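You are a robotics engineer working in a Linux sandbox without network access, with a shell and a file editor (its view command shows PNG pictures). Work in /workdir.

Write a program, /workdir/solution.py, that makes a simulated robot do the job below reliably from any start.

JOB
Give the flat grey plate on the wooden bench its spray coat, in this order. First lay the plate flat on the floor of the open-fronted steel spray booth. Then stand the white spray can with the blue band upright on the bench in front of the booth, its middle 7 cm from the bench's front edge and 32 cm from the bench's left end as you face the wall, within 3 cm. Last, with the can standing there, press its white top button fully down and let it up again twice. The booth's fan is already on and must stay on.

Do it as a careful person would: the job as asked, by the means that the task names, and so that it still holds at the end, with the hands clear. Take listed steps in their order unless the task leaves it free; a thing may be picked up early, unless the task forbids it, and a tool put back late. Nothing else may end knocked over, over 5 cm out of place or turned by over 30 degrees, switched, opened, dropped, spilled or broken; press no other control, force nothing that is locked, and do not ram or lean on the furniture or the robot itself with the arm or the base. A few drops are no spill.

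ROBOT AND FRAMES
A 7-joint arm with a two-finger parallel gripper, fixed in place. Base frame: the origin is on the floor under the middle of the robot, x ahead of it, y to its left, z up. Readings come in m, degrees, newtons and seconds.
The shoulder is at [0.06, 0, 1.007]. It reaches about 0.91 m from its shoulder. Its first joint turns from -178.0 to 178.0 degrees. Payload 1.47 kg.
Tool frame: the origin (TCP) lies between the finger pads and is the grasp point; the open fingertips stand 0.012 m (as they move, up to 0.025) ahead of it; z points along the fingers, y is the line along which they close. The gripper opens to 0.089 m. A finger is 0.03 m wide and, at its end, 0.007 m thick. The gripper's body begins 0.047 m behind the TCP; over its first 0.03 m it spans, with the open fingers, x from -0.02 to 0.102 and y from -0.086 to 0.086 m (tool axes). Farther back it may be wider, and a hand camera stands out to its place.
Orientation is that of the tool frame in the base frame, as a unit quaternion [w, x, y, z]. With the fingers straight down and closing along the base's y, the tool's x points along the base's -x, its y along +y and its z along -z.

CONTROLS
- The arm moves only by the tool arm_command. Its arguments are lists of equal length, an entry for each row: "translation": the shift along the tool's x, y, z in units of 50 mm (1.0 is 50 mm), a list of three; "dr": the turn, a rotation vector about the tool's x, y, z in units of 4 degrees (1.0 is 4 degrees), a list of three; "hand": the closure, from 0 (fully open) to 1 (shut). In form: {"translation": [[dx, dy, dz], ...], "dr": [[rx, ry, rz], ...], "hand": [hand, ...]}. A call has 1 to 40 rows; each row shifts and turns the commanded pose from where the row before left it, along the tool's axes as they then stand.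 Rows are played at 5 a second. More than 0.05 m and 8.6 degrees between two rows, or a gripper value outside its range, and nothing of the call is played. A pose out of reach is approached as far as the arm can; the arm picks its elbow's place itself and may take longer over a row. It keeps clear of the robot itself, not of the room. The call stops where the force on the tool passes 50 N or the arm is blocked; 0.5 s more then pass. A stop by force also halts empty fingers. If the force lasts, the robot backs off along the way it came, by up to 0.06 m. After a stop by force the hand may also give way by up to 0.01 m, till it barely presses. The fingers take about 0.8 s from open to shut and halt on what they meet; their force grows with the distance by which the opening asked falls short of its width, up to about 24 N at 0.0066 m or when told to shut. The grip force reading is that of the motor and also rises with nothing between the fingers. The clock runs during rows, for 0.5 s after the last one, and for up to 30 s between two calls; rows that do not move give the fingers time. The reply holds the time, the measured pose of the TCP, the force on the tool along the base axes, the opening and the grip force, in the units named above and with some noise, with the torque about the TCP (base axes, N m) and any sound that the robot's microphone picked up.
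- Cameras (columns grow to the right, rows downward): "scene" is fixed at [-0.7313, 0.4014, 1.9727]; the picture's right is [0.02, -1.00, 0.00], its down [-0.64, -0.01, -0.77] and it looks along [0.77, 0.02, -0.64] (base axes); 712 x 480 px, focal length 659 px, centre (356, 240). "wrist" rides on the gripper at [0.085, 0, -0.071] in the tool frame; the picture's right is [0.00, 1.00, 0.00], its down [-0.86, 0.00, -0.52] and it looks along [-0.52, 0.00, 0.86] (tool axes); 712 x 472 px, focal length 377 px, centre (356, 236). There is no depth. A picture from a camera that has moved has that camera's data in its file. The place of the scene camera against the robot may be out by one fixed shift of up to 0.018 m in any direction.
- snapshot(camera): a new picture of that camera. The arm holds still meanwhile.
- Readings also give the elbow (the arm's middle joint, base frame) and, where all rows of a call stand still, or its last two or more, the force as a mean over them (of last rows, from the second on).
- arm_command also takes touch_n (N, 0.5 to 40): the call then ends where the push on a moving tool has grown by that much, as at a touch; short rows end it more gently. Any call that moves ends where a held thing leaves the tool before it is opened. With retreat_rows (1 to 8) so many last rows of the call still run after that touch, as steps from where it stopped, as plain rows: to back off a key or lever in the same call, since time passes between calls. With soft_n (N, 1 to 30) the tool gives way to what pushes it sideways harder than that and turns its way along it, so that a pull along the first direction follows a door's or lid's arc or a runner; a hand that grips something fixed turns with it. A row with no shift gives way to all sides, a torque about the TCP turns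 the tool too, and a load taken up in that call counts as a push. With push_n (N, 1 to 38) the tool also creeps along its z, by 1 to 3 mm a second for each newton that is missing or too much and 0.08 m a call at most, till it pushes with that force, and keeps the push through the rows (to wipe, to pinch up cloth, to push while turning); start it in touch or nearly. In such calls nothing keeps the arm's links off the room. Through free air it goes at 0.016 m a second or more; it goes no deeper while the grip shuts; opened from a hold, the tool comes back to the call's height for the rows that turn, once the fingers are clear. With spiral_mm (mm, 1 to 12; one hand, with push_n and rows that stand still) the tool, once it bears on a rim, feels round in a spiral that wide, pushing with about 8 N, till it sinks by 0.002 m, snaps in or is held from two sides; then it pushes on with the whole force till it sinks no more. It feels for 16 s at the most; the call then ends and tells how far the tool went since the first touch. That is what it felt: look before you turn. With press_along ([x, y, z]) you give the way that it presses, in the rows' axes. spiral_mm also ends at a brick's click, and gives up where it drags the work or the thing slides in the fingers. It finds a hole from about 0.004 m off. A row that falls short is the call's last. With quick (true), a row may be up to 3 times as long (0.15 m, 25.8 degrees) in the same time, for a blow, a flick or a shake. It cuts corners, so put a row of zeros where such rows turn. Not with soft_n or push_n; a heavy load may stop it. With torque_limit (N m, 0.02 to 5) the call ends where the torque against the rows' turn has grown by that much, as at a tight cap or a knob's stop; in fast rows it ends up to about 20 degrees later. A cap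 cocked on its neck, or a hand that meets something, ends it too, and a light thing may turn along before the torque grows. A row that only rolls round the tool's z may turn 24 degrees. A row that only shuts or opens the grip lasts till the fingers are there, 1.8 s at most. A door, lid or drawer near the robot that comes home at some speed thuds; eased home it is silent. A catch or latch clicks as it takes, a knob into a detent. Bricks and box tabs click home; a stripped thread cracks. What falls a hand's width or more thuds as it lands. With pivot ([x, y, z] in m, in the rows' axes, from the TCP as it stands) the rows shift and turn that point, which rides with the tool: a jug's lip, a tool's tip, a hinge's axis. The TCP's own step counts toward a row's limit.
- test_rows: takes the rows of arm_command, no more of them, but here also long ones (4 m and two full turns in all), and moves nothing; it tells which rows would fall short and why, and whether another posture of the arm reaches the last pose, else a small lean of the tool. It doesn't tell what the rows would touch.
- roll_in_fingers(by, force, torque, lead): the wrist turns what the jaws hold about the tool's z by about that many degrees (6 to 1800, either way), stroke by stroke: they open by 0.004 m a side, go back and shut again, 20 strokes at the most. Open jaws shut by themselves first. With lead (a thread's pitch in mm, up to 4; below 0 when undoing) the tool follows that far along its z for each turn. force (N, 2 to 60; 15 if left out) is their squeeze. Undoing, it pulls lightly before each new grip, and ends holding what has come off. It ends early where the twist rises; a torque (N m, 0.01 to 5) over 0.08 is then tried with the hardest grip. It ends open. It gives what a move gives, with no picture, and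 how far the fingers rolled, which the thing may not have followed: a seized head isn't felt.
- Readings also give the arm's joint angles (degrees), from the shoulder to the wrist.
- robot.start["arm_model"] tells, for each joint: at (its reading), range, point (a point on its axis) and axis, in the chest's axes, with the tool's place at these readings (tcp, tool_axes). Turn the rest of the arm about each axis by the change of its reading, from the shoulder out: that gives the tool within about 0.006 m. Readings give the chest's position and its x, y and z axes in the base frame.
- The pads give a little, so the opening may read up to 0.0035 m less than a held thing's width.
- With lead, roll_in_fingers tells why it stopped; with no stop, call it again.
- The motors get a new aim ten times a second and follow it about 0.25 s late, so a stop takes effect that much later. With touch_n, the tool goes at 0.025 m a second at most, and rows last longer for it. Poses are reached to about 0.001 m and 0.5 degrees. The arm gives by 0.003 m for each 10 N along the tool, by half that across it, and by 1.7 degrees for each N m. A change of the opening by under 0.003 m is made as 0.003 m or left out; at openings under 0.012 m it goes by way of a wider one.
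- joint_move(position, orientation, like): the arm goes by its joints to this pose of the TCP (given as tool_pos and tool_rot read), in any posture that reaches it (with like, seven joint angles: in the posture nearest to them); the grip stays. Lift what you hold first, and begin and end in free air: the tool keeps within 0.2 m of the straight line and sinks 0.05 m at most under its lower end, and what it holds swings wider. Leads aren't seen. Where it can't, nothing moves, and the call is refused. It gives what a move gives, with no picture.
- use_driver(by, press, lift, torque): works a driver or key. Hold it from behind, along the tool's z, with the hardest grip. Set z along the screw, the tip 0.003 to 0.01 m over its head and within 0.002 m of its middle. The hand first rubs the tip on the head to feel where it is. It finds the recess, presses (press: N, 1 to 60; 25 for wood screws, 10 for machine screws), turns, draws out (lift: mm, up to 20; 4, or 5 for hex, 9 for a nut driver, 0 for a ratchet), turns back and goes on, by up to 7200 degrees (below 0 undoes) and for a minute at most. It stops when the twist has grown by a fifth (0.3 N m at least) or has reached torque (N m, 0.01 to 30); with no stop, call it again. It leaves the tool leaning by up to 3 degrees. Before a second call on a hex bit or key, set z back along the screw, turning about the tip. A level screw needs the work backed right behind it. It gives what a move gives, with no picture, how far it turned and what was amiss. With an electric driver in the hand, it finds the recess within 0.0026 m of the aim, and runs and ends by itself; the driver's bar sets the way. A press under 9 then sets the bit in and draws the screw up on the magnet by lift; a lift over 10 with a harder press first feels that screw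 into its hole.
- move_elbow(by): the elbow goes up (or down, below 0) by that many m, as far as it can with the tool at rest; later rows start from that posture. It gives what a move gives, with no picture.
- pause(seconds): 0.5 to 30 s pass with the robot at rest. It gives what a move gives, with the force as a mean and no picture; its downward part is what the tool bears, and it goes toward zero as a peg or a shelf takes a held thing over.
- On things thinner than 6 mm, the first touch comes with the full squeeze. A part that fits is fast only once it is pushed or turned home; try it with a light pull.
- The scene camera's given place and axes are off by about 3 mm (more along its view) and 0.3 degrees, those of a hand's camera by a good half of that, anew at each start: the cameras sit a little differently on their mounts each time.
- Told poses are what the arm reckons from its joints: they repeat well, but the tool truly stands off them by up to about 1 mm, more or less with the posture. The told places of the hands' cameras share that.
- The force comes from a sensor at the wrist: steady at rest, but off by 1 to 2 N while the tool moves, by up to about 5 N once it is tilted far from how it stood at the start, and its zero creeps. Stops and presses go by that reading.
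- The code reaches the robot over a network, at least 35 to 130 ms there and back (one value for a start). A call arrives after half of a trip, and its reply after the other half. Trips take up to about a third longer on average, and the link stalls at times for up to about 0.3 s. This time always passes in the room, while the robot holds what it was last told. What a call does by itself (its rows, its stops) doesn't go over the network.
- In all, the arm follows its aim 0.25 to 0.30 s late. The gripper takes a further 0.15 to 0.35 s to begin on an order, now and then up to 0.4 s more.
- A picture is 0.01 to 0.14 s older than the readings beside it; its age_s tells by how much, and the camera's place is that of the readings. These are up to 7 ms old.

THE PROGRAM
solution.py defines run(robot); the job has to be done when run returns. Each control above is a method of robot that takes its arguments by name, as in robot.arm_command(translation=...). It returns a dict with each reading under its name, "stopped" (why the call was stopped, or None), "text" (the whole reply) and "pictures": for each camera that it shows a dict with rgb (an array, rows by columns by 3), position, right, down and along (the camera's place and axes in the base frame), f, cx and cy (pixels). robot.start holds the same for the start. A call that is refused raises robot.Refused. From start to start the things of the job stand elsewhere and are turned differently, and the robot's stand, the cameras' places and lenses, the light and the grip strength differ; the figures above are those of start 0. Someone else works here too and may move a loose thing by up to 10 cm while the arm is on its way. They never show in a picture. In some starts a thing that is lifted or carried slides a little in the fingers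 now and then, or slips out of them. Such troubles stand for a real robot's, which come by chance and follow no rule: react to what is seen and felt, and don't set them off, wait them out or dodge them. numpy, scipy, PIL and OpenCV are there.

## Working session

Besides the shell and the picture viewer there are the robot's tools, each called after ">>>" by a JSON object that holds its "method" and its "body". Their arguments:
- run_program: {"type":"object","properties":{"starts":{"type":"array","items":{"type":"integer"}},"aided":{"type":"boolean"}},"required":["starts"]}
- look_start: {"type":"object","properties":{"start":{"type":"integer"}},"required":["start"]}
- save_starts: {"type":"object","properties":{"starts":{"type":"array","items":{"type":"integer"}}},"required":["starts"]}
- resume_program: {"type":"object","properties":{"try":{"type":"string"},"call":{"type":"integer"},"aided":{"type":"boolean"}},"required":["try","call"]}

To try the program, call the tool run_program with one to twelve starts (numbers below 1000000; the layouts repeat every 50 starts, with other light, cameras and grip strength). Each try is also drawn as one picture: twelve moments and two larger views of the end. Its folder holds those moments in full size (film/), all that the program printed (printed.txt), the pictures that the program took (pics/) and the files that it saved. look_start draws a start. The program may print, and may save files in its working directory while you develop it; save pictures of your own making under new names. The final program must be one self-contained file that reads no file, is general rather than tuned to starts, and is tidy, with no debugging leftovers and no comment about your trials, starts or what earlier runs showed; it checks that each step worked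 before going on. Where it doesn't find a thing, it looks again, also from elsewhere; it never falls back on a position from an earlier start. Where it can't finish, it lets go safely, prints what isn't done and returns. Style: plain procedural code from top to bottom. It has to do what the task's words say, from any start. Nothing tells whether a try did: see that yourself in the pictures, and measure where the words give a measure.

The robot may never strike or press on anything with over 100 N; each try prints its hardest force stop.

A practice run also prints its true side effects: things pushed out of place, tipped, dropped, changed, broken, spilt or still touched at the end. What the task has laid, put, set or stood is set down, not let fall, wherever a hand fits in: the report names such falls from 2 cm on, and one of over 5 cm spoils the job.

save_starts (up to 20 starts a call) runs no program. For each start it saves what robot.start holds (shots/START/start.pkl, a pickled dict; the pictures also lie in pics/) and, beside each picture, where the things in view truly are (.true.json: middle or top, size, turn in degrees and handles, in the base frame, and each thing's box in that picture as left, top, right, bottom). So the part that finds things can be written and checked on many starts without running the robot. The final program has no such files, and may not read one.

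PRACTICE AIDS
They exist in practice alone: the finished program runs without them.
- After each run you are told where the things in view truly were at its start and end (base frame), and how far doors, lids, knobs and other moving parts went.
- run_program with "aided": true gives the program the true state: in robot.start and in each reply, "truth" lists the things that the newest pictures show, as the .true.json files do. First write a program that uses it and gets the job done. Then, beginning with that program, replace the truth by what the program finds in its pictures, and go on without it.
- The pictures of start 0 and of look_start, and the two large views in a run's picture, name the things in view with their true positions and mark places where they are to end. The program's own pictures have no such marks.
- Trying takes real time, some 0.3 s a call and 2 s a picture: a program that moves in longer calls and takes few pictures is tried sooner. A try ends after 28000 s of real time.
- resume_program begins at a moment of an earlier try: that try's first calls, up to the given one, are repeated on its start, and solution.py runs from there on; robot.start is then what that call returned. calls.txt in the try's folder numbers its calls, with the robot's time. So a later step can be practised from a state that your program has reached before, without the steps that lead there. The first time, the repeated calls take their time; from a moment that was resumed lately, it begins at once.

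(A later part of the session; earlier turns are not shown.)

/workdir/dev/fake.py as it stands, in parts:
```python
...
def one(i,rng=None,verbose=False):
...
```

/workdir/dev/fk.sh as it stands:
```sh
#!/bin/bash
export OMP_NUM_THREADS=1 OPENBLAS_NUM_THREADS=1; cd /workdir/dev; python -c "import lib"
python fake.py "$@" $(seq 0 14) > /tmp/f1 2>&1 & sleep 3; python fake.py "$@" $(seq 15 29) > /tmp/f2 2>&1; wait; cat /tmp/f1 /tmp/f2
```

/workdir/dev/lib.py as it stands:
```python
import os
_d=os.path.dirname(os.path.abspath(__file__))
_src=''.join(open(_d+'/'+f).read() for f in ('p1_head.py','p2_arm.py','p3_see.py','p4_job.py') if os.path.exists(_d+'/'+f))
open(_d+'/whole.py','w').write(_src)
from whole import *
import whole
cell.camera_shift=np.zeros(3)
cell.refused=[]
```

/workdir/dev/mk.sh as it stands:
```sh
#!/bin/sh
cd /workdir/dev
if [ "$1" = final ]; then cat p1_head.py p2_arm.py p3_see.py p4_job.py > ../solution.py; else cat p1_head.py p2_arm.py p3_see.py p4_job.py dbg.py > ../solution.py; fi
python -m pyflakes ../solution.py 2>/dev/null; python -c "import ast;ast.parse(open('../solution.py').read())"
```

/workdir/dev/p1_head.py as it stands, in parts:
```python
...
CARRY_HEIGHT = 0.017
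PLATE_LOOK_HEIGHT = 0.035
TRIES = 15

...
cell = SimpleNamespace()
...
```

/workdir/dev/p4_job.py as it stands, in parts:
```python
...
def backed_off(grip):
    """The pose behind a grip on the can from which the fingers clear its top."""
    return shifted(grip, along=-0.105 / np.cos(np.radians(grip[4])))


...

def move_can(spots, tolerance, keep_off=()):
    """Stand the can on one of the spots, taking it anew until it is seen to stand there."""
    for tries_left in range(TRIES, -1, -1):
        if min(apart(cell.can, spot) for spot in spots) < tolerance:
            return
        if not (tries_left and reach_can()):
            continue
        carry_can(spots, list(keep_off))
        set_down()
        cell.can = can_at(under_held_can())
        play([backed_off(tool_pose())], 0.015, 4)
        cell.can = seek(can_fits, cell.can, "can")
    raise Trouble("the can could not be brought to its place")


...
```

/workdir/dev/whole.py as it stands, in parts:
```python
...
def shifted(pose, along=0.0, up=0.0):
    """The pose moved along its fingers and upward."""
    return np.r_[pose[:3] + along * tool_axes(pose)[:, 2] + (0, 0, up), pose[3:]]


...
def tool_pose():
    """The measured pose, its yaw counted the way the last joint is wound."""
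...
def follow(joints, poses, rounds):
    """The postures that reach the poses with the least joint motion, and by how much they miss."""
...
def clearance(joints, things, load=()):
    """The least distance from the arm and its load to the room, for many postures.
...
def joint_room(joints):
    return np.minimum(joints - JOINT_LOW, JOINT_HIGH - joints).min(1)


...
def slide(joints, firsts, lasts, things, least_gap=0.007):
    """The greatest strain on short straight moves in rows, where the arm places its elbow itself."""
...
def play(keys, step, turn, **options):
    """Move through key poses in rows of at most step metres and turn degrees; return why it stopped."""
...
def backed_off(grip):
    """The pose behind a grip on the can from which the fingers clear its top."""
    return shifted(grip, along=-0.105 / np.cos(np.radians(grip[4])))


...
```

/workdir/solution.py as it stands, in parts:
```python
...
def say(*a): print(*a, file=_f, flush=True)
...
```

```bash
cd /workdir/runs; grep -v "move_joints\|hop>" 013_start65/log.txt | cut -c1-215 | sed -n 18,150p
```

```text
   can_fits (0.3s) -> ['[0.8688 0.0969 0.0075 0.     0.    ] 0.88 100']
   can_fits (0.2s) -> ['[ 0.8681  0.097   0.007  -0.     -0.    ] 0.78 144']
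   can_fits (0.3s) -> []
   find_clutter (0.0s) -> (8, array([1.078, 0.1  , 0.   ]), array([1.144, 0.142, 0.099]))
   plan_route (0.3s) -> (12, array([ 0.8407,  0.0232,  0.2514, 69.642 , 35.    ]))
#27 PIC 7 wrist park_can>move_can>reach_can>look | prime [0.912 0.108 0.004] yaw -14 tilt 0 | blue  [0.868 0.096 0.1  ] yaw 76 tilt 0 btn -0.0 | box o [1.111 0.119 0.052] yaw -20 tilt 0
   can_fits (0.3s) -> ['[ 0.8686  0.0967  0.0083 -0.      0.    ] 0.90 103', '[ 0.8686  0.0967  0.0083 -0.      0.    ] 0.89 103']
#28 arm_c move_can>reach_can>slide_to>play t33.5 [ 0.8526  0.0538  0.2059 69.6596 34.8775] J[-20 -18   3 124  30  50 -56] F[-0.2, 0.3, 0.0] M[-0.04, -0.04, -0.01] g0.0889/0.1 c0.109   
#29 PIC 8 wrist park_can>move_can>reach_can>look | prime [0.912 0.108 0.004] yaw -14 tilt 0 | blue  [0.868 0.096 0.1  ] yaw 76 tilt 0 btn -0.0 | box o [1.111 0.119 0.052] yaw -20 tilt 0
   can_fits (0.2s) -> ['[ 0.8681  0.0968  0.0073  0.     -0.    ] 0.81 108', '[ 0.8681  0.0968  0.0073  0.     -0.    ] 0.78 108']
#30 arm_c move_can>reach_can>slide_to>play t35.8 [ 0.8662  0.0922  0.1455 69.6802 35.085 ] J[-17 -10   5 126  34  39 -58] F[-0.1, 0.2, 0.1] M[-0.03, -0.01, 0.0] g0.0889/0.0 c0.075   
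   reach_can (0.8s) -> True
#31 pause arrange>park_can>move_can>carry_can>resting_force t36.8 [ 0.8662  0.0921  0.1459 69.6966 35.2256] J[-17 -10   5 126  34  39 -58] F[0.0, 0.0, 0.1] M[-0.01, 0.0, 0.02] g0.0889/0.1 c0.075   
#32 arm_c arrange>park_can>move_can>carry_can>set_hand t39.0 [ 0.8666  0.0919  0.1459 69.5898 35.2327] J[-17 -10   5 126  34  39 -58] F[0.3, -0.5, 0.8] M[0.0, 0.01, 0.01] g0.0655/25.2 c0.076   
#33 arm_c move_can>carry_can>lift>play t40.4 [ 0.8675  0.0928  0.1563 69.6604 35.2315] J[-17 -11   5 125  33  40 -57] F[0.3, -0.5, 0.1] M[0.03, -0.06, 0.01] g0.0653/25.2 c0.075   
   lift (0.0s) -> True
#34 pause arrange>park_can>move_can>carry_can>resting_force t41.5 [ 0.8675  0.0927  0.1562 69.6604 35.2315] J[-17 -11   5 125  33  40 -57] F[0.2, -0.5, 0.2] M[0.03, -0.06, 0.01] g0.0653/25.0 c0.075   
#35 arm_c move_can>carry_can>lift>play t42.9 [ 0.8671  0.0923  0.1643 69.8009 35.2472] J[-17 -11   5 124  32  42 -56] F[-0.2, 0.0, -3.6] M[-0.03, 0.0, 0.0] g0.0653/24.5 c0.075   
   lift (0.0s) -> True
#36 pause arrange>park_can>move_can>carry_can>resting_force t44.0 [ 0.8671  0.0923  0.1638 69.6679 35.1247] J[-17 -11   5 124  32  42 -56] F[-0.4, 0.0, -3.5] M[-0.02, -0.02, 0.0] g0.0653/25.2 c0.075   
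   plan_route (0.7s) -> (43, array([  0.0939,   0.0816,   0.1638, 139.1524,  35.1247]))
#37 pause move_can>carry_can>carry>resting_force t45.7 [ 0.8671  0.0923  0.1639 69.6679 35.1247] J[-17 -11   5 124  32  42 -56] F[-0.3, 0.2, -3.6] M[-0.04, -0.01, -0.01] g0.0653/24.6 c0.075   
#47 pause move_can>carry_can>carry>resting_force t55.1 [  0.7268   0.0914   0.1659 105.482   34.96  ] J[ 18 -25 -22 132  25  57 -75] F[-1.1, 0.5, 2.6] M[0.02, -0.03, 0.01] g0.0647/25.1 c0.101   
   carry (0.0s) -> False
#48 arm_c move_can>carry_can>lift>play t56.3 [  0.7277   0.0912   0.1723 105.3701  35.1334] J[ 18 -25 -22 131  25  58 -74] F[-0.1, -0.2, 1.5] M[-0.05, 0.02, -0.03] g0.0645/11.9 c0.101   
   lift (0.0s) -> True
#49 pause arrange>park_can>move_can>carry_can>resting_force t57.4 [  0.7275   0.0912   0.1723 105.3701  35.1334] J[ 18 -25 -22 131  25  58 -74] F[0.8, -0.6, 2.6] M[-0.04, -0.12, -0.04] g0.0645/25.0 c0.101   
#50 arm_c move_can>carry_can>lift>play t58.6 [  0.7268   0.0917   0.1762 105.4349  34.9994] J[ 18 -25 -22 130  25  59 -74] F[-0.1, 0.2, -3.9] M[-0.03, 0.0, 0.0] g0.0645/25.3 c0.101   
   lift (0.0s) -> True
#51 pause arrange>park_can>move_can>carry_can>resting_force t59.7 [  0.7271   0.0917   0.1767 105.4349  34.9994] J[ 18 -25 -22 130  25  59 -74] F[-0.3, 0.2, -3.9] M[-0.02, -0.02, 0.0] g0.0645/25.4 c0.101   
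   plan_route (1.0s) -> (37, array([  0.0946,   0.0827,   0.1767, 154.1524,  34.9994]))
#52 pause move_can>carry_can>carry>resting_force t61.8 [  0.7271   0.0917   0.1766 105.4349  34.9994] J[ 18 -25 -22 130  25  59 -74] F[-0.2, 0.3, -3.9] M[-0.04, -0.01, -0.01] g0.0645/25.1 c0.101   
#61 pause move_can>carry_can>carry>resting_force t70.4 [  0.6022   0.0903   0.1777 132.9594  34.8245] J[ 33 -34 -24 135  21  69 -82] F[0.8, -0.9, -0.7] M[0.01, -0.05, 0.02] g0.0637/25.1 c0.046   
   carry (0.0s) -> False
#62 PIC 9 wrist arrange>park_can>move_can>set_down>look | prime [0.912 0.108 0.004] yaw -14 tilt 0 | blue  [0.6   0.092 0.092] yaw -32 tilt 0 btn -0.0
#63 arm_c park_can>move_can>set_down>set_down>play t71.6 [  0.603    0.0902   0.1776 132.9299  35.0002] J[ 33 -34 -25 134  21  69 -82] F[0.3, -0.3, -0.1] M[0.02, -0.07, 0.03] g0.0637/25.3 c0.046 STOP stopped in row 
#64 arm_c park_can>move_can>set_down>set_down>set_hand t73.8 [  0.6021   0.09     0.1776 132.9547  35.0761] J[ 33 -34 -25 135  21  69 -82] F[0.2, 0.2, -0.2] M[0.01, 0.06, 0.03] g0.0884/0.1 c0.047   
#65 arm_c arrange>park_can>move_can>play t76.4 [  0.6527   0.0371   0.2825 132.8942  34.9632] J[ 32 -32 -31 113  18  90 -81] F[0.0, 0.3, -0.2] M[0.0, 0.04, 0.02] g0.0884/0.0 c0.113   
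#66 PIC 10 wrist arrange>park_can>move_can>seek>look | prime [0.912 0.108 0.004] yaw -14 tilt 0 | blue  [0.6   0.092 0.092] yaw -32 tilt 0 btn -0.0
   can_fits (0.2s) -> ['[ 0.6001  0.0924  0.0029 -0.     -0.    ] 0.78 108', '[ 0.6     0.0925  0.0024 -0.     -0.    ] 0.79 108']
   plan_route (0.3s) -> (3, array([  0.648 ,   0.0301,   0.2468, 127.5877,  35.    ]))
#68 PIC 11 wrist park_can>move_can>reach_can>look | prime [0.912 0.108 0.004] yaw -14 tilt 0 | blue  [0.6   0.092 0.092] yaw -32 tilt 0 btn -0.0
   can_fits (0.3s) -> ['[ 0.5998  0.0926  0.0016 -0.     -0.    ] 0.85 103', '[ 0.5998  0.0926  0.0017 -0.     -0.    ] 0.86 103']
#69 arm_c move_can>reach_can>slide_to>play t80.4 [  0.6278   0.056    0.1982 127.6969  35.0463] J[ 16 -35 -17 133  25  76 -86] F[0.3, 0.3, -0.2] M[-0.01, 0.07, 0.04] g0.0884/0.1 c0.085   
#70 PIC 12 wrist park_can>move_can>reach_can>look | prime [0.912 0.108 0.004] yaw -14 tilt 0 | blue  [0.6   0.092 0.092] yaw -32 tilt 0 btn -0.0
   can_fits (1.6s) -> ['[ 0.5996  0.0927 -0.0006  0.     -0.    ] 0.72 108', '[ 0.5996  0.0927 -0.0008  0.     -0.    ] 0.71 108']
#71 arm_c move_can>reach_can>slide_to>play t84.1 [  0.6027   0.0887   0.1391 127.3289  34.9801] J[ 18 -33 -13 142  29  64 -87] F[0.2, 0.4, -0.1] M[-0.03, 0.07, 0.04] g0.0884/0.1 c0.046   
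   reach_can (2.3s) -> True
#72 pause arrange>park_can>move_can>carry_can>resting_force t85.2 [  0.6028   0.0885   0.1393 127.3289  34.9801] J[ 18 -33 -13 142  29  64 -87] F[0.2, 0.5, 0.0] M[-0.05, 0.06, 0.03] g0.0884/0.1 c0.046   
#73 arm_c arrange>park_can>move_can>carry_can>set_hand t87.4 [  0.603    0.0885   0.1394 127.2084  34.9645] J[ 18 -33 -13 142  29  64 -87] F[0.9, 0.0, 0.5] M[-0.03, 0.03, 0.01] g0.0653/25.4 c0.046   
#74 arm_c move_can>carry_can>lift>play t89.2 [  0.6027   0.0893   0.1562 127.3902  34.6469] J[ 18 -34 -13 139  28  66 -85] F[0.0, 0.2, -3.6] M[-0.04, 0.04, 0.01] g0.0653/24.2 c0.045   
   lift (0.0s) -> True
#75 pause arrange>park_can>move_can>carry_can>resting_force t90.2 [  0.6027   0.0893   0.1562 127.3902  34.6469] J[ 18 -34 -13 139  28  66 -85] F[0.0, 0.2, -3.6] M[-0.04, 0.04, 0.02] g0.0653/25.0 c0.045   
   plan_route (0.6s) -> (28, array([  0.0946,   0.0828,   0.1562, 154.1524,  34.6469]))
#76 pause move_can>carry_can>carry>resting_force t91.9 [  0.6027   0.0892   0.1562 127.3902  34.6469] J[ 18 -34 -13 139  28  66 -85] F[-0.2, 0.1, -3.7] M[-0.02, 0.01, 0.0] g0.0653/24.6 c0.045   
   carry (0.1s) -> True
#105 PIC 13 wrist arrange>park_can>move_can>set_down>look | prime [0.912 0.108 0.004] yaw -14 tilt 0 | blue  [0.091 0.085 0.108] yaw -7 tilt 0 btn -0.0
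#106 arm_c park_can>move_can>set_down>set_down>play t119.9 [  0.094    0.0831   0.1395 154.2918  34.6748] J[ 77 -19  13 136  28  31 -38] F[0.4, 0.4, -2.5] M[0.06, 0.01, 0.04] g0.0645/24.3 c0.044 STOP stopped in row 
#107 arm_c park_can>move_can>set_down>set_down>set_hand t122.1 [  0.094    0.0831   0.1395 154.2918  34.6748] J[ 77 -19  13 136  28  31 -38] F[0.6, 0.2, -0.4] M[0.02, 0.14, 0.07] g0.0889/0.0 c0.044   
#108 arm_c arrange>park_can>move_can>play t124.7 [  0.1603   0.0517   0.2449 154.31    34.6974] J[ 74 -35   7 131  25  54 -36] F[-0.1, 0.2, -0.1] M[0.01, 0.04, 0.01] g0.0889/0.1 c0.050   
#109 PIC 14 wrist arrange>park_can>move_can>seek>look | prime [0.912 0.108 0.004] yaw -14 tilt 0 | blue  [0.091 0.085 0.092] yaw -7 tilt 0 btn -0.0
   can_fits (0.2s) -> ['[ 0.0893  0.0851  0.0011 -0.     -0.    ] 0.92 103', '[ 0.0893  0.0851  0.001  -0.     -0.    ] 0.90 103']
   plan_route (0.2s) -> (10, array([  0.2704,   0.0414,   0.3   , 105.    ,  28.    ]))
#112 PIC 15 wrist arrange>take_stock>survey>look | prime [0.912 0.108 0.004] yaw -14 tilt 0 | blue  [0.091 0.085 0.092] yaw -7 tilt 0 btn -0.0
   plan_route (0.2s) -> (12, array([ 0.4064,  0.0164,  0.3   , 45.    , 42.    ]))
#115 PIC 16 wrist arrange>take_stock>survey>look | prime [0.912 0.108 0.004] yaw -14 tilt 0 | blue  [0.091 0.085 0.092] yaw -7 tilt 0 btn -0.0
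   plan_route (0.3s) -> (21, array([ 0.685,  0.1  ,  0.3  , 90.   , 42.   ]))
#119 PIC 17 wrist arrange>take_stock>survey>look | prime [0.912 0.108 0.004] yaw -14 tilt 0 | blue  [0.091 0.085 0.092] yaw -7 tilt 0 btn -0.0
   plan_route (0.2s) -> (10, array([ 0.8681,  0.007 ,  0.3   , 90.    , 42.    ]))
#122 PIC 18 wrist arrange>take_stock>survey>look | prime [0.912 0.108 0.004] yaw -14 tilt 0 | blue  [0.091 0.085 0.092] yaw -7 tilt 0 btn -0.0 | box o [1.111 0.119 0.052] yaw -20 tilt 0
   plan_route (0.2s) -> (2, array([ 0.88, -0.01,  0.3 , 90.  , 42.  ]))
#124 PIC 19 wrist arrange>take_stock>survey>look | prime [0.912 0.108 0.004] yaw -14 tilt 0 | blue  [0.091 0.085 0.092] yaw -7 tilt 0 btn -0.0 | box o [1.111 0.119 0.052] yaw -20 tilt 0
   plan_route (0.2s) -> (11, array([ 1.0767,  0.0131,  0.3   , 75.    , 42.    ]))
#127 PIC 20 wrist arrange>take_stock>survey>look | prime [0.912 0.108 0.004] yaw -14 tilt 0 | blue  [0.091 0.085 0.092] yaw -7 tilt 0 btn -0.0 | box o [1.111 0.119 0.052] yaw -20 tilt 0
   can_fits (0.3s) -> ['[ 0.0894  0.0842  0.0003  0.     -0.    ] 0.85 145', '[ 0.0893  0.0842  0.0002  0.     -0.    ] 0.84 145']
   can_fits (0.3s) -> []
   can_fits (0.3s) -> []
   can_fits (0.3s) -> []
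   can_fits (0.3s) -> []
   can_fits (0.3s) -> []
   plate_fits (0.4s) -> []
   plate_fits (0.5s) -> []
   plate_fits (0.4s) -> ['[  0.9139   0.1082   0.0002 166.2085] 1.00 54']
   plate_fits (0.5s) -> ['[  0.913    0.109   -0.0005 166.1148] 0.97 86', '[  0.913    0.109   -0.0004 166.1276] 0.98 86', '[  0.913    0.109   -0.0005 166.1089] 0.97 86']
   plate_fits (0.5s) -> ['[  0.9126   0.1088  -0.0003 166.1646] 0.95 86', '[  0.9127   0.1088  -0.0004 166.2068] 0.97 86', '[  0.9127   0.1088  -0.0004 166.2005] 0.97 86']
   plate_fits (0.4s) -> ['[  0.9108   0.1083  -0.0027 166.1816] 0.92 71', '[  0.9111   0.1081  -0.0022 166.1999] 0.89 71']
   find_clutter (0.1s) -> (8, array([1.078, 0.1  , 0.   ]), array([1.144, 0.142, 0.099]))
   plan_route (0.4s) -> (20, array([  0.913 ,   0.109 ,   0.1461, 166.1276,  20.    ]))
#132 PIC 21 wrist arrange>lay_plate>reach_plate>look | prime [0.912 0.108 0.004] yaw -14 tilt 0 | blue  [0.091 0.085 0.092] yaw -7 tilt 0 btn -0.0 | box o [1.111 0.119 0.052] yaw -20 tilt 0
   plate_fits (0.3s) -> ['[  0.9143   0.108   -0.004  166.1437] 0.94 86', '[  0.912    0.1086  -0.0034 166.0702] 0.71 86', '[  0.9122   0.1094   0.0004 166.0064] 0.78 86', '[  0.9119   0.1087  -0.0036 166.0507] 0.70
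#133 arm_c lay_plate>reach_plate>slide_to>play t158.9 [  0.9144   0.1079   0.0335 166.0435  19.9473] J[   0   34  -18   75   22   87 -142] F[0.1, -0.2, 0.0] M[0.05, 0.05, 0.01] g0.0889/0.1 c0.030   
#134 PIC 22 wrist arrange>lay_plate>reach_plate>look | prime [0.912 0.108 0.004] yaw -14 tilt 0 | blue  [0.091 0.085 0.092] yaw -7 tilt 0 btn -0.0 | box o [1.111 0.119 0.052] yaw -20 tilt 0
   plate_fits (0.2s) -> ['[  0.9115   0.1086  -0.0023 166.1093] 0.97 69', '[  0.912    0.1095   0.0005 166.1501] 0.87 67', '[  0.9142   0.1079  -0.0023 166.1142] 1.00 67']
#135 arm_c arrange>lay_plate>reach_plate>play t162.0 [  0.913    0.1086   0.0168 166.0897  19.7688] J[   0   33  -17   79   23   84 -143] F[-0.4, 0.0, 0.9] M[0.01, 0.05, -0.02] g0.0889/0.1 c0.030 STOP stopped in row
#136 arm_c arrange>lay_plate>reach_plate>play t163.2 [  0.9126   0.1085   0.0184 166.1519  20.0557] J[   0   34  -17   78   22   85 -142] F[0.0, 0.2, -0.3] M[0.01, 0.04, 0.01] g0.0889/0.0 c0.030   
   reach_plate (1.5s) -> (20, 0)
#137 arm_c arrange>lay_plate>set_hand t165.2 [  0.9127   0.1087   0.0186 166.0435  19.9473] J[   0   34  -17   78   22   85 -143] F[0.4, 0.5, 0.7] M[0.02, 0.01, 0.02] g0.0848/21.0 c0.029   
#138 arm_c arrange>lay_plate>lift>play t167.0 [  0.9124   0.1082   0.0359 166.1581  19.5467] J[   0   33  -17   77   22   86 -142] F[-0.2, 0.1, -1.1] M[0.0, 0.01, -0.01] g0.0848/21.0 c0.030   
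   lift (0.0s) -> True
   plan_route (0.7s) -> (43, array([  0.33  ,   0.355 ,   0.0331, 102.7011,  20.    ]))
#139 pause arrange>lay_plate>carry>resting_force t168.8 [  0.9124   0.1082   0.0358 166.1581  19.5467] J[   0   33  -17   77   22   86 -142] F[-0.1, 0.2, -1.1] M[-0.01, 0.02, 0.0] g0.0848/21.1 c0.030   
   carry (0.0s) -> False
#143 PIC 23 wrist arrange>lay_plate>set_down>look | prime [0.877 0.104 0.004] yaw -19 tilt 0 | blue  [0.091 0.085 0.092] yaw -7 tilt 0 btn -0.0 | box o [1.111 0.119 0.052] yaw -20 tilt 0
#144 arm_c arrange>lay_plate>set_down>set_down>set_hand t173.6 [  0.8765   0.104    0.0363 160.714   19.624 ] J[  -8   23   -4   90   17   79 -133] F[0.0, 0.0, 0.0] M[0.01, 0.03, 0.0] g0.0889/0.0 c0.038   
#145 arm_c arrange>lay_plate>play t175.6 [  0.876    0.1038   0.0718 160.714   19.624 ] J[  -8   22   -4   86   17   84 -132] F[0.0, 0.0, -0.2] M[0.01, 0.05, 0.01] g0.0889/0.1 c0.037   
#146 PIC 24 wrist arrange>lay_plate>seek>look | prime [0.877 0.104 0.004] yaw -19 tilt 0 | blue  [0.091 0.085 0.092] yaw -7 tilt 0 btn -0.0 | box o [1.111 0.119 0.052] yaw -20 tilt 0
   plate_fits (0.3s) -> ['[  0.8787   0.1034  -0.0027 160.7027] 0.97 86', '[  0.8761   0.1042  -0.0022 160.7376] 0.71 86', '[  0.8765   0.105    0.0005 160.5067] 0.77 86', '[  0.8761   0.1043  -0.0024 160.7262] 0.76
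   plan_route (0.5s) -> (4, array([  0.8787,   0.1034,   0.1461, 160.7027,  20.    ]))
#148 PIC 25 wrist arrange>lay_plate>reach_plate>look | prime [0.877 0.104 0.004] yaw -19 tilt 0 | blue  [0.091 0.085 0.092] yaw -7 tilt 0 btn -0.0 | box o [1.111 0.119 0.052] yaw -20 tilt 0
   plate_fits (0.3s) -> ['[  0.8787   0.1037  -0.0049 160.6359] 0.95 86', '[  0.8768   0.1044  -0.0016 161.0174] 0.87 86', '[  0.8763   0.1045  -0.0046 160.5619] 0.76 86', '[  0.8787   0.1037  -0.0049 160.6366] 0.95
#149 arm_c lay_plate>reach_plate>slide_to>play t181.3 [  0.8785   0.1028   0.0333 160.695   20.0909] J[ -21   24   11   90   11   77 -130] F[0.0, 0.0, 0.1] M[0.01, 0.04, 0.01] g0.0889/0.1 c0.039   
#150 PIC 26 wrist arrange>lay_plate>reach_plate>look | prime [0.877 0.104 0.004] yaw -19 tilt 0 | blue  [0.091 0.085 0.092] yaw -7 tilt 0 btn -0.0 | box o [1.111 0.119 0.052] yaw -20 tilt 0
   plate_fits (0.2s) -> ['[  0.876    0.104   -0.002  160.6796] 0.99 67', '[  0.876    0.1041  -0.0017 160.5891] 0.70 67', '[  0.8785   0.1031  -0.0019 160.7038] 0.99 67']
#151 arm_c arrange>lay_plate>reach_plate>play t184.6 [  0.8762   0.1036   0.0169 160.6845  19.9954] J[ -21   24   11   92   11   75 -130] F[-0.4, -0.1, 0.7] M[0.02, 0.03, 0.0] g0.0889/0.1 c0.039 STOP stopped in row 
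#152 arm_c arrange>lay_plate>reach_plate>play t185.8 [  0.8762   0.1038   0.0182 160.6559  20.0834] J[ -21   25   11   91   11   76 -129] F[0.0, 0.2, 0.1] M[-0.02, 0.05, 0.02] g0.0889/0.1 c0.037   
   reach_plate (1.6s) -> (20, 0)
#153 arm_c arrange>lay_plate>set_hand t187.9 [  0.8764   0.104    0.0192 160.7947  20.1376] J[ -21   25   11   91   11   76 -129] F[0.8, 0.3, 1.5] M[0.08, -0.07, -0.02] g0.0848/21.7 c0.038   
#154 arm_c arrange>lay_plate>lift>play t189.7 [  0.8763   0.1042   0.0356 160.7947  20.1376] J[ -21   24   11   90   11   78 -129] F[0.0, 0.2, -1.2] M[0.0, 0.05, 0.01] g0.0848/21.1 c0.037   
   lift (0.0s) -> True
   plan_route (0.8s) -> (41, array([  0.33  ,   0.355 ,   0.0331, 102.7011,  20.    ]))
#155 pause arrange>lay_plate>carry>resting_force t191.7 [  0.8762   0.1041   0.0356 160.7947  20.1376] J[ -21   24   11   90   11   78 -129] F[0.1, 0.3, -1.2] M[0.0, 0.07, 0.01] g0.0848/20.9 c0.037   
   carry (0.0s) -> False
#161 PIC 27 wrist arrange>lay_plate>set_down>look | prime [0.806 0.111 0.004] yaw -37 tilt 0 | blue  [0.091 0.085 0.092] yaw -7 tilt 0 btn -0.0 | box o [1.111 0.119 0.052] yaw -20 tilt 0
#162 arm_c arrange>lay_plate>set_down>set_down>set_hand t198.5 [  0.8004   0.1126   0.0355 141.7481  20.2293] J[   6    8  -14  112   23   66 -115] F[-0.2, 0.1, 0.0] M[-0.01, 0.01, 0.0] g0.0889/0.1 c0.045   
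#163 arm_c arrange>lay_plate>play t200.6 [  0.8008   0.1122   0.0702 141.7481  20.2293] J[   6    6  -14  109   22   71 -113] F[-0.2, 0.3, -0.1] M[-0.03, 0.0, -0.01] g0.0889/0.0 c0.045   
#164 PIC 28 wrist arrange>lay_plate>seek>look | prime [0.806 0.111 0.004] yaw -37 tilt 0 | blue  [0.091 0.085 0.092] yaw -7 tilt 0 btn -0.0 | box o [1.111 0.119 0.052] yaw -20 tilt 0
   plate_fits (0.3s) -> ['[  0.8078   0.1095  -0.0027 143.2665] 0.97 86', '[  0.8063   0.1121   0.0011 143.2647] 0.84 86', '[  0.8078   0.1095  -0.0027 143.2568] 0.91 86']
   plan_route (0.4s) -> (4, array([  0.8078,   0.1095,   0.1461, 143.2665,  20.    ]))
#166 PIC 29 wrist arrange>lay_plate>reach_plate>look | prime [0.806 0.111 0.004] yaw -37 tilt 0 | blue  [0.091 0.085 0.092] yaw -7 tilt 0 btn -0.0 | box o [1.111 0.119 0.052] yaw -20 tilt 0
   plate_fits (0.3s) -> ['[  0.8073   0.1099  -0.0036 143.2829] 0.94 86', '[  0.8072   0.1099  -0.0035 143.2688] 0.92 86', '[  0.8073   0.1099  -0.0036 143.2819] 0.94 86']
#167 arm_c lay_plate>reach_plate>slide_to>play t207.1 [  0.8072   0.1089   0.0347 143.0983  19.6838] J[ -12    9    4  111   19   66 -115] F[-0.2, 0.2, 0.3] M[-0.03, 0.01, 0.0] g0.0889/0.1 c0.047   
#168 PIC 30 wrist arrange>lay_plate>reach_plate>look | prime [0.806 0.111 0.004] yaw -37 tilt 0 | blue  [0.091 0.085 0.092] yaw -7 tilt 0 btn -0.0 | box o [1.111 0.119 0.052] yaw -20 tilt 0
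   plate_fits (0.2s) -> ['[  0.8074   0.1096  -0.002  143.2682] 0.97 67', '[  0.8052   0.1113  -0.0019 143.2507] 0.94 69', '[  0.8074   0.1096  -0.002  143.2718] 1.00 67']
```

```bash
cd /workdir/runs; grep -h " c0.00[0-9]\| c0.01[0-4]" 013_start4/log.txt 013_start21/log.txt | cut -c1-230
```

```text
#3 joint get_bearings>survey>travel>hop>move_joints t2.4 [  0.3676   0.0767   0.4066 223.8925  -0.4608] J[  45  -12    0   69    0  122 -134] F[-0.2, 0.3, 0.2] M[-0.02, -0.01, 0.0] g0.0887/0.1 c0.013   
#158 arm_c arrange>lay_plate>play t183.4 [ 0.33    0.3548  0.0576 33.0835  0.1139] J[ 89  37 -58  84  32  76  41] F[0.0, 0.0, -0.1] M[0.0, 0.0, -0.01] g0.0887/0.0 c0.006   
#160 joint reach_can>travel>hop>move_joints t185.5 [ 0.3348  0.3514  0.0531 35.6029  3.5697] J[ 92  35 -57  88  28  70  40] F[0.0, 0.2, 0.0] M[-0.02, -0.01, 0.0] g0.0887/0.0 c0.013   
#71 arm_c arrange>park_can>move_can>play t80.8 [  0.4577   0.1174   0.268  167.2016  47.9518] J[ 69 -32 -38 119  28  85 -89] F[1.4, 0.1, -1.1] M[0.14, 0.2, 0.15] g0.0884/0.1 c0.009   
```

```bash
cd /workdir/dev; cat > t_back.py <<'E'
"""clearance of the back-off from every station of can routes"""
import fake,whole,sys,numpy as np
from lib import *
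R=whole.route_with_can
ALL=[]
def rw(*a):
    r=R(*a)
    if len(r):
        g=r[:,:5]-(0,0,0.017,0,0); e=np.array([backed_off(p) for p in g]); J=r[:,5:]; c=np.ones(len(r)); room=np.full(len(r),99.); mi=np.zeros(len(r))
        for s in np.linspace(0,1,7):
            J,m=follow(J,g+s*(e-g),3); c=np.minimum(c,clearance(J,cell.clutter)); room=np.minimum(room,joint_room(J)); mi=np.maximum(mi,m)
        ALL.append(np.c_[c,room,mi,r[:,:5]])
    return r
whole.route_with_can=rw
import io,contextlib
for i in map(int,sys.argv[1:]):
    n=len(ALL)
    with contextlib.redirect_stdout(io.StringIO()): fake.one(i)
    A=np.vstack(ALL[n:]); k=A[:,0].argmin()
    print(i,len(A),'<0.007',(A[:,0]<0.007).sum(),'<0',(A[:,0]<0).sum(),'<-0.01',(A[:,0]<-0.01).sum(),'room<0',(A[:,1]<0).sum(),'room<-8',(A[:,1]<-8).sum(),'miss',(A[:,2]>0.002).sum(),A[k].round(3),flush=True)
E
export OMP_NUM_THREADS=1 OPENBLAS_NUM_THREADS=1; python t_back.py $(seq 0 14) > /tmp/b1 2>&1 & sleep 3; python t_back.py $(seq 15 29) > /tmp/b2 2>&1; wait; cat /tmp/b1 /tmp/b2
```

```text
0 36 <0.007 0 <0 0 <-0.01 0 room<0 0 room<-8 0 miss 0 [  0.029  17.554   0.      0.317   0.148   0.156 140.173  35.   ]
1 63 <0.007 12 <0 11 <-0.01 7 room<0 0 room<-8 0 miss 0 [-0.025 34.653  0.     0.215  0.129  0.156 91.406 35.   ]
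2 49 <0.007 0 <0 0 <-0.01 0 room<0 0 room<-8 0 miss 0 [  0.027  23.743   0.      0.095   0.083   0.156 162.5    35.   ]
3 57 <0.007 0 <0 0 <-0.01 0 room<0 0 room<-8 0 miss 0 [  0.025  26.779   0.      0.363   0.144   0.156 157.2    35.   ]
4 62 <0.007 0 <0 0 <-0.01 0 room<0 0 room<-8 0 miss 0 [  0.029  28.233   0.      0.341   0.13    0.156 162.426  35.   ]
5 43 <0.007 0 <0 0 <-0.01 0 room<0 0 room<-8 0 miss 0 [ 0.011 30.35   0.     0.211  0.068  0.156 95.51  35.   ]
6 46 <0.007 0 <0 0 <-0.01 0 room<0 0 room<-8 0 miss 0 [  0.018  17.081   0.      0.427   0.174   0.156 121.27   35.   ]
7 61 <0.007 5 <0 0 <-0.01 0 room<0 0 room<-8 0 miss 0 [ 0.001 36.648  0.     0.236  0.095  0.156 78.373 35.   ]
8 61 <0.007 8 <0 7 <-0.01 6 room<0 0 room<-8 0 miss 0 [-0.03  19.447  0.     0.736  0.116  0.156 88.311 35.   ]
9 52 <0.007 5 <0 3 <-0.01 0 room<0 0 room<-8 0 miss 0 [-0.005 29.508  0.     0.297  0.132  0.156 74.012 35.   ]
10 43 <0.007 6 <0 6 <-0.01 3 room<0 0 room<-8 0 miss 0 [-0.015 20.861  0.     0.324  0.134  0.156 95.448 35.   ]
11 60 <0.007 0 <0 0 <-0.01 0 room<0 0 room<-8 0 miss 0 [  0.027  25.376   0.      0.517   0.086   0.156 155.399  35.   ]
12 48 <0.007 7 <0 5 <-0.01 3 room<0 0 room<-8 0 miss 0 [-0.018 18.414  0.     0.59   0.099  0.156 77.496 35.   ]
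13 51 <0.007 0 <0 0 <-0.01 0 room<0 0 room<-8 0 miss 0 [  0.026  16.383   0.      0.501   0.091   0.156 151.559  35.   ]
14 45 <0.007 0 <0 0 <-0.01 0 room<0 0 room<-8 0 miss 0 [  0.027  27.718   0.      0.314   0.156   0.155 160.494  48.   ]
15 59 <0.007 0 <0 0 <-0.01 0 room<0 0 room<-8 0 miss 0 [  0.03   20.05    0.      0.335   0.139   0.156 145.242  35.   ]
16 49 <0.007 0 <0 0 <-0.01 0 room<0 0 room<-8 0 miss 0 [  0.028  23.876   0.      0.336   0.142   0.156 151.911  35.   ]
17 42 <0.007 0 <0 0 <-0.01 0 room<0 0 room<-8 0 miss 0 [  0.024  10.021   0.      0.192   0.075   0.156 126.089  35.   ]
18 44 <0.007 0 <0 0 <-0.01 0 room<0 0 room<-8 0 miss 0 [  0.023  14.274   0.      0.287   0.157   0.156 139.725  35.   ]
19 42 <0.007 2 <0 0 <-0.01 0 room<0 6 room<-8 0 miss 0 [ 0.003 23.535  0.     0.48   0.165  0.155 50.205 48.   ]
20 50 <0.007 10 <0 9 <-0.01 8 room<0 0 room<-8 0 miss 0 [-0.039 14.163  0.     0.349  0.149  0.156 75.794 35.   ]
21 53 <0.007 0 <0 0 <-0.01 0 room<0 0 room<-8 0 miss 0 [  0.026  20.052   0.      0.287   0.184   0.155 146.554  48.   ]
22 47 <0.007 0 <0 0 <-0.01 0 room<0 0 room<-8 0 miss 0 [  0.021  18.987   0.      0.381   0.158   0.156 144.513  35.   ]
23 36 <0.007 0 <0 0 <-0.01 0 room<0 0 room<-8 0 miss 0 [  0.027  26.159   0.      0.303   0.123   0.156 161.022  35.   ]
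24 59 <0.007 0 <0 0 <-0.01 0 room<0 0 room<-8 0 miss 0 [  0.033  22.634   0.      0.498   0.084   0.156 152.34   35.   ]
25 58 <0.007 0 <0 0 <-0.01 0 room<0 0 room<-8 0 miss 0 [  0.021  36.815   0.      0.417   0.131   0.156 155.993  35.   ]
26 45 <0.007 10 <0 5 <-0.01 0 room<0 0 room<-8 0 miss 0 [ -0.01   27.021   0.      0.382   0.151   0.155 136.127  48.   ]
27 55 <0.007 0 <0 0 <-0.01 0 room<0 0 room<-8 0 miss 0 [  0.028  23.389   0.      0.592   0.106   0.156 129.658  35.   ]
28 47 <0.007 0 <0 0 <-0.01 0 room<0 0 room<-8 0 miss 0 [  0.025  41.732   0.      0.622   0.122   0.156 124.332  35.   ]
29 53 <0.007 0 <0 0 <-0.01 0 room<0 0 room<-8 0 miss 0 [  0.027  22.82    0.      0.589   0.106   0.156 127.353  35.   ]
```

```bash
cd /workdir/dev; cat > t_back.py <<'E'
"""clearance of the back-off from every station of can routes"""
import fake,whole,sys,numpy as np
from lib import *
R=whole.route_with_can
ALL=[]
def rw(*a):
    r=R(*a)
    for st in r:
        g=st[:5]-(0,0,0.017,0,0); J,_=follow(st[None,5:],g[None],3)
        ends=np.linspace(backed_off(g),shifted(g,up=0.105),4)
        S=slide(np.tile(J,(4,1)),g,ends,cell.clutter,-0.02)+np.arange(4); k=S.argmin(); e=ends[k]
        c,room,mi=1,99,0
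        for s in np.linspace(0,1,7):
            J,m=follow(J,(g+s*(e-g))[None],3); c=min(c,clearance(J,cell.clutter)[0]); room=min(room,joint_room(J)[0]); mi=max(mi,m[0])
        ALL.append(np.r_[c,room,mi,k,st[:5]])
    return r
whole.route_with_can=rw
import io,contextlib
for i in map(int,sys.argv[1:]):
    n=len(ALL)
    with contextlib.redirect_stdout(io.StringIO()): fake.one(i)
    A=np.vstack(ALL[n:]); k=A[:,0].argmin()
    print(i,len(A),'<0.007',(A[:,0]<0.007).sum(),'<0',(A[:,0]<0).sum(),'room<0',(A[:,1]<0).sum(),'miss',(A[:,2]>0.002).sum(),np.bincount(np.int32(A[:,3])),A[k].round(3),flush=True)
E
export OMP_NUM_THREADS=1 OPENBLAS_NUM_THREADS=1; python t_back.py $(seq 0 14) > /tmp/b1 2>&1 & sleep 3; python t_back.py $(seq 15 29) > /tmp/b2 2>&1; wait; cat /tmp/b1 /tmp/b2
```

```text
0 36 <0.007 0 <0 0 room<0 0 miss 0 [36] [  0.029  17.554   0.      0.      0.317   0.148   0.156 140.173  35.   ]
1 63 <0.007 0 <0 0 room<0 0 miss 0 [48  2 11  2] [ 0.012 30.44   0.     2.     0.25   0.143  0.156 92.296 35.   ]
2 49 <0.007 0 <0 0 room<0 0 miss 0 [49] [  0.027  23.743   0.      0.      0.095   0.083   0.156 162.5    35.   ]
3 57 <0.007 0 <0 0 room<0 0 miss 0 [57] [  0.025  26.779   0.      0.      0.363   0.144   0.156 157.2    35.   ]
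4 62 <0.007 0 <0 0 room<0 0 miss 0 [62] [  0.029  28.233   0.      0.      0.341   0.13    0.156 162.426  35.   ]
5 43 <0.007 0 <0 0 room<0 0 miss 0 [37  6] [ 0.029 41.073  0.     0.     0.131  0.076  0.156 95.823 35.   ]
6 46 <0.007 0 <0 0 room<0 0 miss 0 [46] [  0.018  17.081   0.      0.      0.427   0.174   0.156 121.27   35.   ]
7 61 <0.007 0 <0 0 room<0 0 miss 0 [45 10  6] [ 0.029 17.976  0.     0.     0.412  0.1    0.156 71.58  35.   ]
8 61 <0.007 0 <0 0 room<0 0 miss 0 [43  5  6  7] [ 0.019 18.241  0.     3.     0.72   0.114  0.156 91.414 35.   ]
9 52 <0.007 0 <0 0 room<0 0 miss 0 [34  7 11] [ 0.017 25.027  0.     2.     0.34   0.133  0.156 73.738 35.   ]
10 43 <0.007 0 <0 0 room<0 0 miss 0 [32  6  5] [ 0.016 18.698  0.     2.     0.281  0.136  0.156 95.271 35.   ]
11 60 <0.007 0 <0 0 room<0 0 miss 0 [60] [  0.027  25.376   0.      0.      0.517   0.086   0.156 155.399  35.   ]
12 48 <0.007 0 <0 0 room<0 0 miss 0 [37  3  3  5] [ 0.025 15.479  0.     3.     0.548  0.104  0.156 78.106 35.   ]
13 51 <0.007 0 <0 0 room<0 0 miss 0 [51] [  0.026  16.383   0.      0.      0.501   0.091   0.156 151.559  35.   ]
14 45 <0.007 0 <0 0 room<0 0 miss 0 [45] [  0.027  27.718   0.      0.      0.314   0.156   0.155 160.494  48.   ]
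15 59 <0.007 0 <0 0 room<0 0 miss 0 [59] [  0.03   20.05    0.      0.      0.335   0.139   0.156 145.242  35.   ]
16 49 <0.007 0 <0 0 room<0 0 miss 0 [49] [  0.028  23.876   0.      0.      0.336   0.142   0.156 151.911  35.   ]
17 42 <0.007 0 <0 0 room<0 0 miss 0 [37  5] [  0.03   13.098   0.      0.      0.132   0.078   0.156 124.334  35.   ]
18 44 <0.007 0 <0 0 room<0 0 miss 0 [44] [  0.023  14.274   0.      0.      0.287   0.157   0.156 139.725  35.   ]
19 42 <0.007 0 <0 0 room<0 6 miss 0 [27 15] [ 0.027 19.313  0.     1.     0.454  0.189  0.155 68.257 48.   ]
20 50 <0.007 1 <0 0 room<0 0 miss 0 [39  1 10] [ 0.005 14.163  0.     2.     0.349  0.149  0.156 75.794 35.   ]
21 53 <0.007 0 <0 0 room<0 0 miss 0 [53] [  0.026  20.052   0.      0.      0.287   0.184   0.155 146.554  48.   ]
22 47 <0.007 0 <0 0 room<0 0 miss 0 [47] [  0.021  18.987   0.      0.      0.381   0.158   0.156 144.513  35.   ]
23 36 <0.007 0 <0 0 room<0 0 miss 0 [36] [  0.027  26.159   0.      0.      0.303   0.123   0.156 161.022  35.   ]
24 59 <0.007 0 <0 0 room<0 0 miss 0 [59] [  0.033  22.634   0.      0.      0.498   0.084   0.156 152.34   35.   ]
25 58 <0.007 0 <0 0 room<0 0 miss 0 [57  1] [  0.022  22.545   0.      0.      0.195   0.074   0.156 163.156  35.   ]
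26 45 <0.007 0 <0 0 room<0 0 miss 0 [30  1  7  7] [  0.017  26.352   0.      2.      0.397   0.143   0.155 135.38   48.   ]
27 55 <0.007 0 <0 0 room<0 0 miss 0 [55] [  0.028  23.389   0.      0.      0.592   0.106   0.156 129.658  35.   ]
28 47 <0.007 0 <0 0 room<0 0 miss 0 [47] [  0.025  41.732   0.      0.      0.622   0.122   0.156 124.332  35.   ]
29 53 <0.007 0 <0 0 room<0 0 miss 0 [53] [  0.027  22.82    0.      0.      0.589   0.106   0.156 127.353  35.   ]
```

```bash
cd /workdir/dev; python - <<'E'
s=open('p4_job.py').read()
if 'def leave_can' not in s:
    s=s.replace('''def move_can(spots, tolerance, keep_off=()):''','''def leave_can():
    """Draw the open fingers off the can: back along themselves or, where that is cramped, more steeply."""
    grip = tool_pose()
    ends = np.linspace(backed_off(grip), shifted(grip, up=CAN_RETREAT), 4)
    strains = slide(np.tile(cell.reading["joint angles"], (4, 1)), grip, ends, cell.clutter, -0.02)
    play([ends[np.argmin(strains + np.arange(4))]], 0.015, 4)


def move_can(spots, tolerance, keep_off=()):''')
    s=s.replace('''        play([backed_off(tool_pose())], 0.015, 4)
        cell.can = seek''','''        leave_can()
        cell.can = seek''')
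    s=s.replace('along=-0.105 / np.cos','along=-CAN_RETREAT / np.cos')
    open('p4_job.py','w').write(s)
    h=open('p1_head.py').read()
    h=h.replace('PLATE_LOOK_HEIGHT = 0.035\n','CAN_RETREAT = 0.105\nPLATE_LOOK_HEIGHT = 0.035\n')
    open('p1_head.py','w').write(h)
E
grep -n "leave_can\|CAN_RETREAT" p1_head.py p4_job.py; ./mk.sh; ./fk.sh | cut -c1-130
```

```text
p1_head.py:71:CAN_RETREAT = 0.105
p4_job.py:119:    return shifted(grip, along=-CAN_RETREAT / np.cos(np.radians(grip[4])))
p4_job.py:169:def leave_can():
p4_job.py:172:    ends = np.linspace(backed_off(grip), shifted(grip, up=CAN_RETREAT), 4)
p4_job.py:187:        leave_can()
0 OK cpu 6 clock 155 calls 159 minc (0.023, 'finish>survey>tr>travel>hop') minz 0.015 elbow 0.17 room 15 j2 -52 reach_can(138,35) 
1 OK cpu 7 clock 205 calls 209 minc (0.026, 'move_can>carry_can>ca>carry>hop') minz 0.014 elbow 0.16 room 8 j2 -67 reach_can(83,35
2 OK cpu 7 clock 178 calls 182 minc (0.02, 'arrange>lay_plate>ca>carry>hop') minz 0.015 elbow 0.14 room 12 j2 -59 reach_can(74,35)
3 OK cpu 7 clock 218 calls 222 minc (0.012, 'arrange>lay_plate>ca>carry>hop') minz 0.014 elbow 0.19 room 14 j2 -61 reach_can(94,35
4 OK cpu 8 clock 195 calls 199 minc (0.023, 'finish>survey>tr>travel>hop') minz 0.015 elbow 0.14 room 4 j2 -70 reach_can(58,35) ->
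5 OK cpu 5 clock 164 calls 168 minc (0.024, 'finish>survey>tr>travel>hop') minz 0.015 elbow 0.15 room 17 j2 -61 reach_can(97,35) -
6 OK cpu 7 clock 182 calls 186 minc (0.019, 'arrange>lay_plate>ca>carry>hop') minz 0.015 elbow 0.17 room 1 j2 -64 reach_can(120,35
7 OK cpu 6 clock 203 calls 207 minc (0.022, 'one>run>arrange>lay_plate>lift') minz 0.015 elbow 0.14 room 13 j2 -57 reach_can(59,35
8 OK cpu 6 clock 207 calls 212 minc (0.021, 'one>run>arrange>lay_plate>lift') minz 0.015 elbow 0.16 room 9 j2 -55 reach_can(85,35)
9 OK cpu 7 clock 198 calls 202 minc (0.024, 'take_stock>survey>tr>travel>hop') minz 0.015 elbow 0.13 room 9 j2 -73 reach_can(86,35
10 OK cpu 7 clock 186 calls 190 minc (0.024, 'finish>survey>tr>travel>hop') minz 0.015 elbow 0.15 room 19 j2 -63 reach_can(100,35)
11 OK cpu 8 clock 194 calls 198 minc (0.026, 'move_can>carry_can>ca>carry>hop') minz 0.015 elbow 0.17 room 4 j2 -62 reach_can(69,3
12 OK cpu 7 clock 193 calls 197 minc (0.023, 'finish>survey>tr>travel>hop') minz 0.014 elbow 0.14 room 14 j2 -61 reach_can(67,35) 
13 OK cpu 6 clock 181 calls 185 minc (0.023, 'finish>survey>tr>travel>hop') minz 0.015 elbow 0.19 room 3 j2 -60 reach_can(90,35) -
14 OK cpu 7 clock 168 calls 171 minc (0.02, 'arrange>park_can>move_can>reach_can>slide_to') minz 0.014 elbow 0.16 room 12 j2 -55 r
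15 OK cpu 7 clock 201 calls 205 minc (0.022, 'arrange>lay_plate>ca>carry>hop') minz 0.015 elbow 0.21 room 8 j2 -56 reach_can(70,35
16 OK cpu 7 clock 175 calls 179 minc (0.025, 'spray>hover_over_button>tr>travel>hop') minz 0.015 elbow 0.16 room 14 j2 -62 reach_c
17 OK cpu 6 clock 164 calls 168 minc (0.025, 'finish>survey>tr>travel>hop') minz 0.015 elbow 0.14 room 13 j2 -61 reach_can(124,35)
18 OK cpu 6 clock 162 calls 166 minc (0.023, 'finish>survey>tr>travel>hop') minz 0.015 elbow 0.19 room 17 j2 -51 reach_can(135,35)
19 OK cpu 6 clock 167 calls 170 minc (0.026, 'spray>hover_over_button>tr>travel>hop') minz 0.015 elbow 0.19 room 1 j2 -59 reach_ca
20 OK cpu 7 clock 194 calls 198 minc (0.022, 'take_stock>survey>tr>travel>hop') minz 0.015 elbow 0.18 room 17 j2 -62 reach_can(56,
21 OK cpu 7 clock 209 calls 212 minc (0.017, 'lay_plate>reach_plate>tr>travel>hop') minz 0.015 elbow 0.21 room 3 j2 -55 reach_can(
22 OK cpu 6 clock 194 calls 199 minc (0.024, 'arrange>lay_plate>ca>carry>hop') minz 0.015 elbow 0.11 room 5 j2 -51 reach_can(131,3
23 OK cpu 6 clock 164 calls 168 minc (0.025, 'finish>survey>tr>travel>hop') minz 0.015 elbow 0.14 room 21 j2 -64 reach_can(164,35)
24 OK cpu 8 clock 193 calls 197 minc (0.022, 'finish>survey>tr>travel>hop') minz 0.015 elbow 0.18 room 6 j2 -62 reach_can(67,35) -
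25 OK cpu 7 clock 192 calls 195 minc (0.021, 'arrange>lay_plate>ca>carry>hop') minz 0.015 elbow 0.18 room 1 j2 -54 reach_can(43,35
26 OK cpu 7 clock 167 calls 170 minc (0.026, 'spray>hover_over_button>tr>travel>hop') minz 0.015 elbow 0.18 room 16 j2 -55 reach_c
27 OK cpu 7 clock 204 calls 208 minc (0.025, 'arrange>lay_plate>ca>carry>hop') minz 0.015 elbow 0.19 room 17 j2 -52 reach_can(89,3
28 OK cpu 7 clock 169 calls 173 minc (0.025, 'move_can>carry_can>ca>carry>hop') minz 0.015 elbow 0.18 room 8 j2 -61 reach_can(124,
29 OK cpu 7 clock 190 calls 194 minc (0.026, 'spray>hover_over_button>tr>travel>hop') minz 0.014 elbow 0.17 room 8 j2 -64 reach_ca
```

```bash
cd /workdir/dev; ./mk.sh; cat >> ../solution.py <<'E'
def leave_can():
    grip = tool_pose()
    ends = np.linspace(backed_off(grip), shifted(grip, up=CAN_RETREAT), 4)
    strains = slide(np.tile(cell.reading["joint angles"], (4, 1)), grip, ends, cell.clutter, -0.02)
    say('   retreat', strains)
    play([ends[3 if strains[3] < 5 else np.argmin(strains + np.arange(4))]], 0.015, 4)
E
echo ok
```

```text
ok
```

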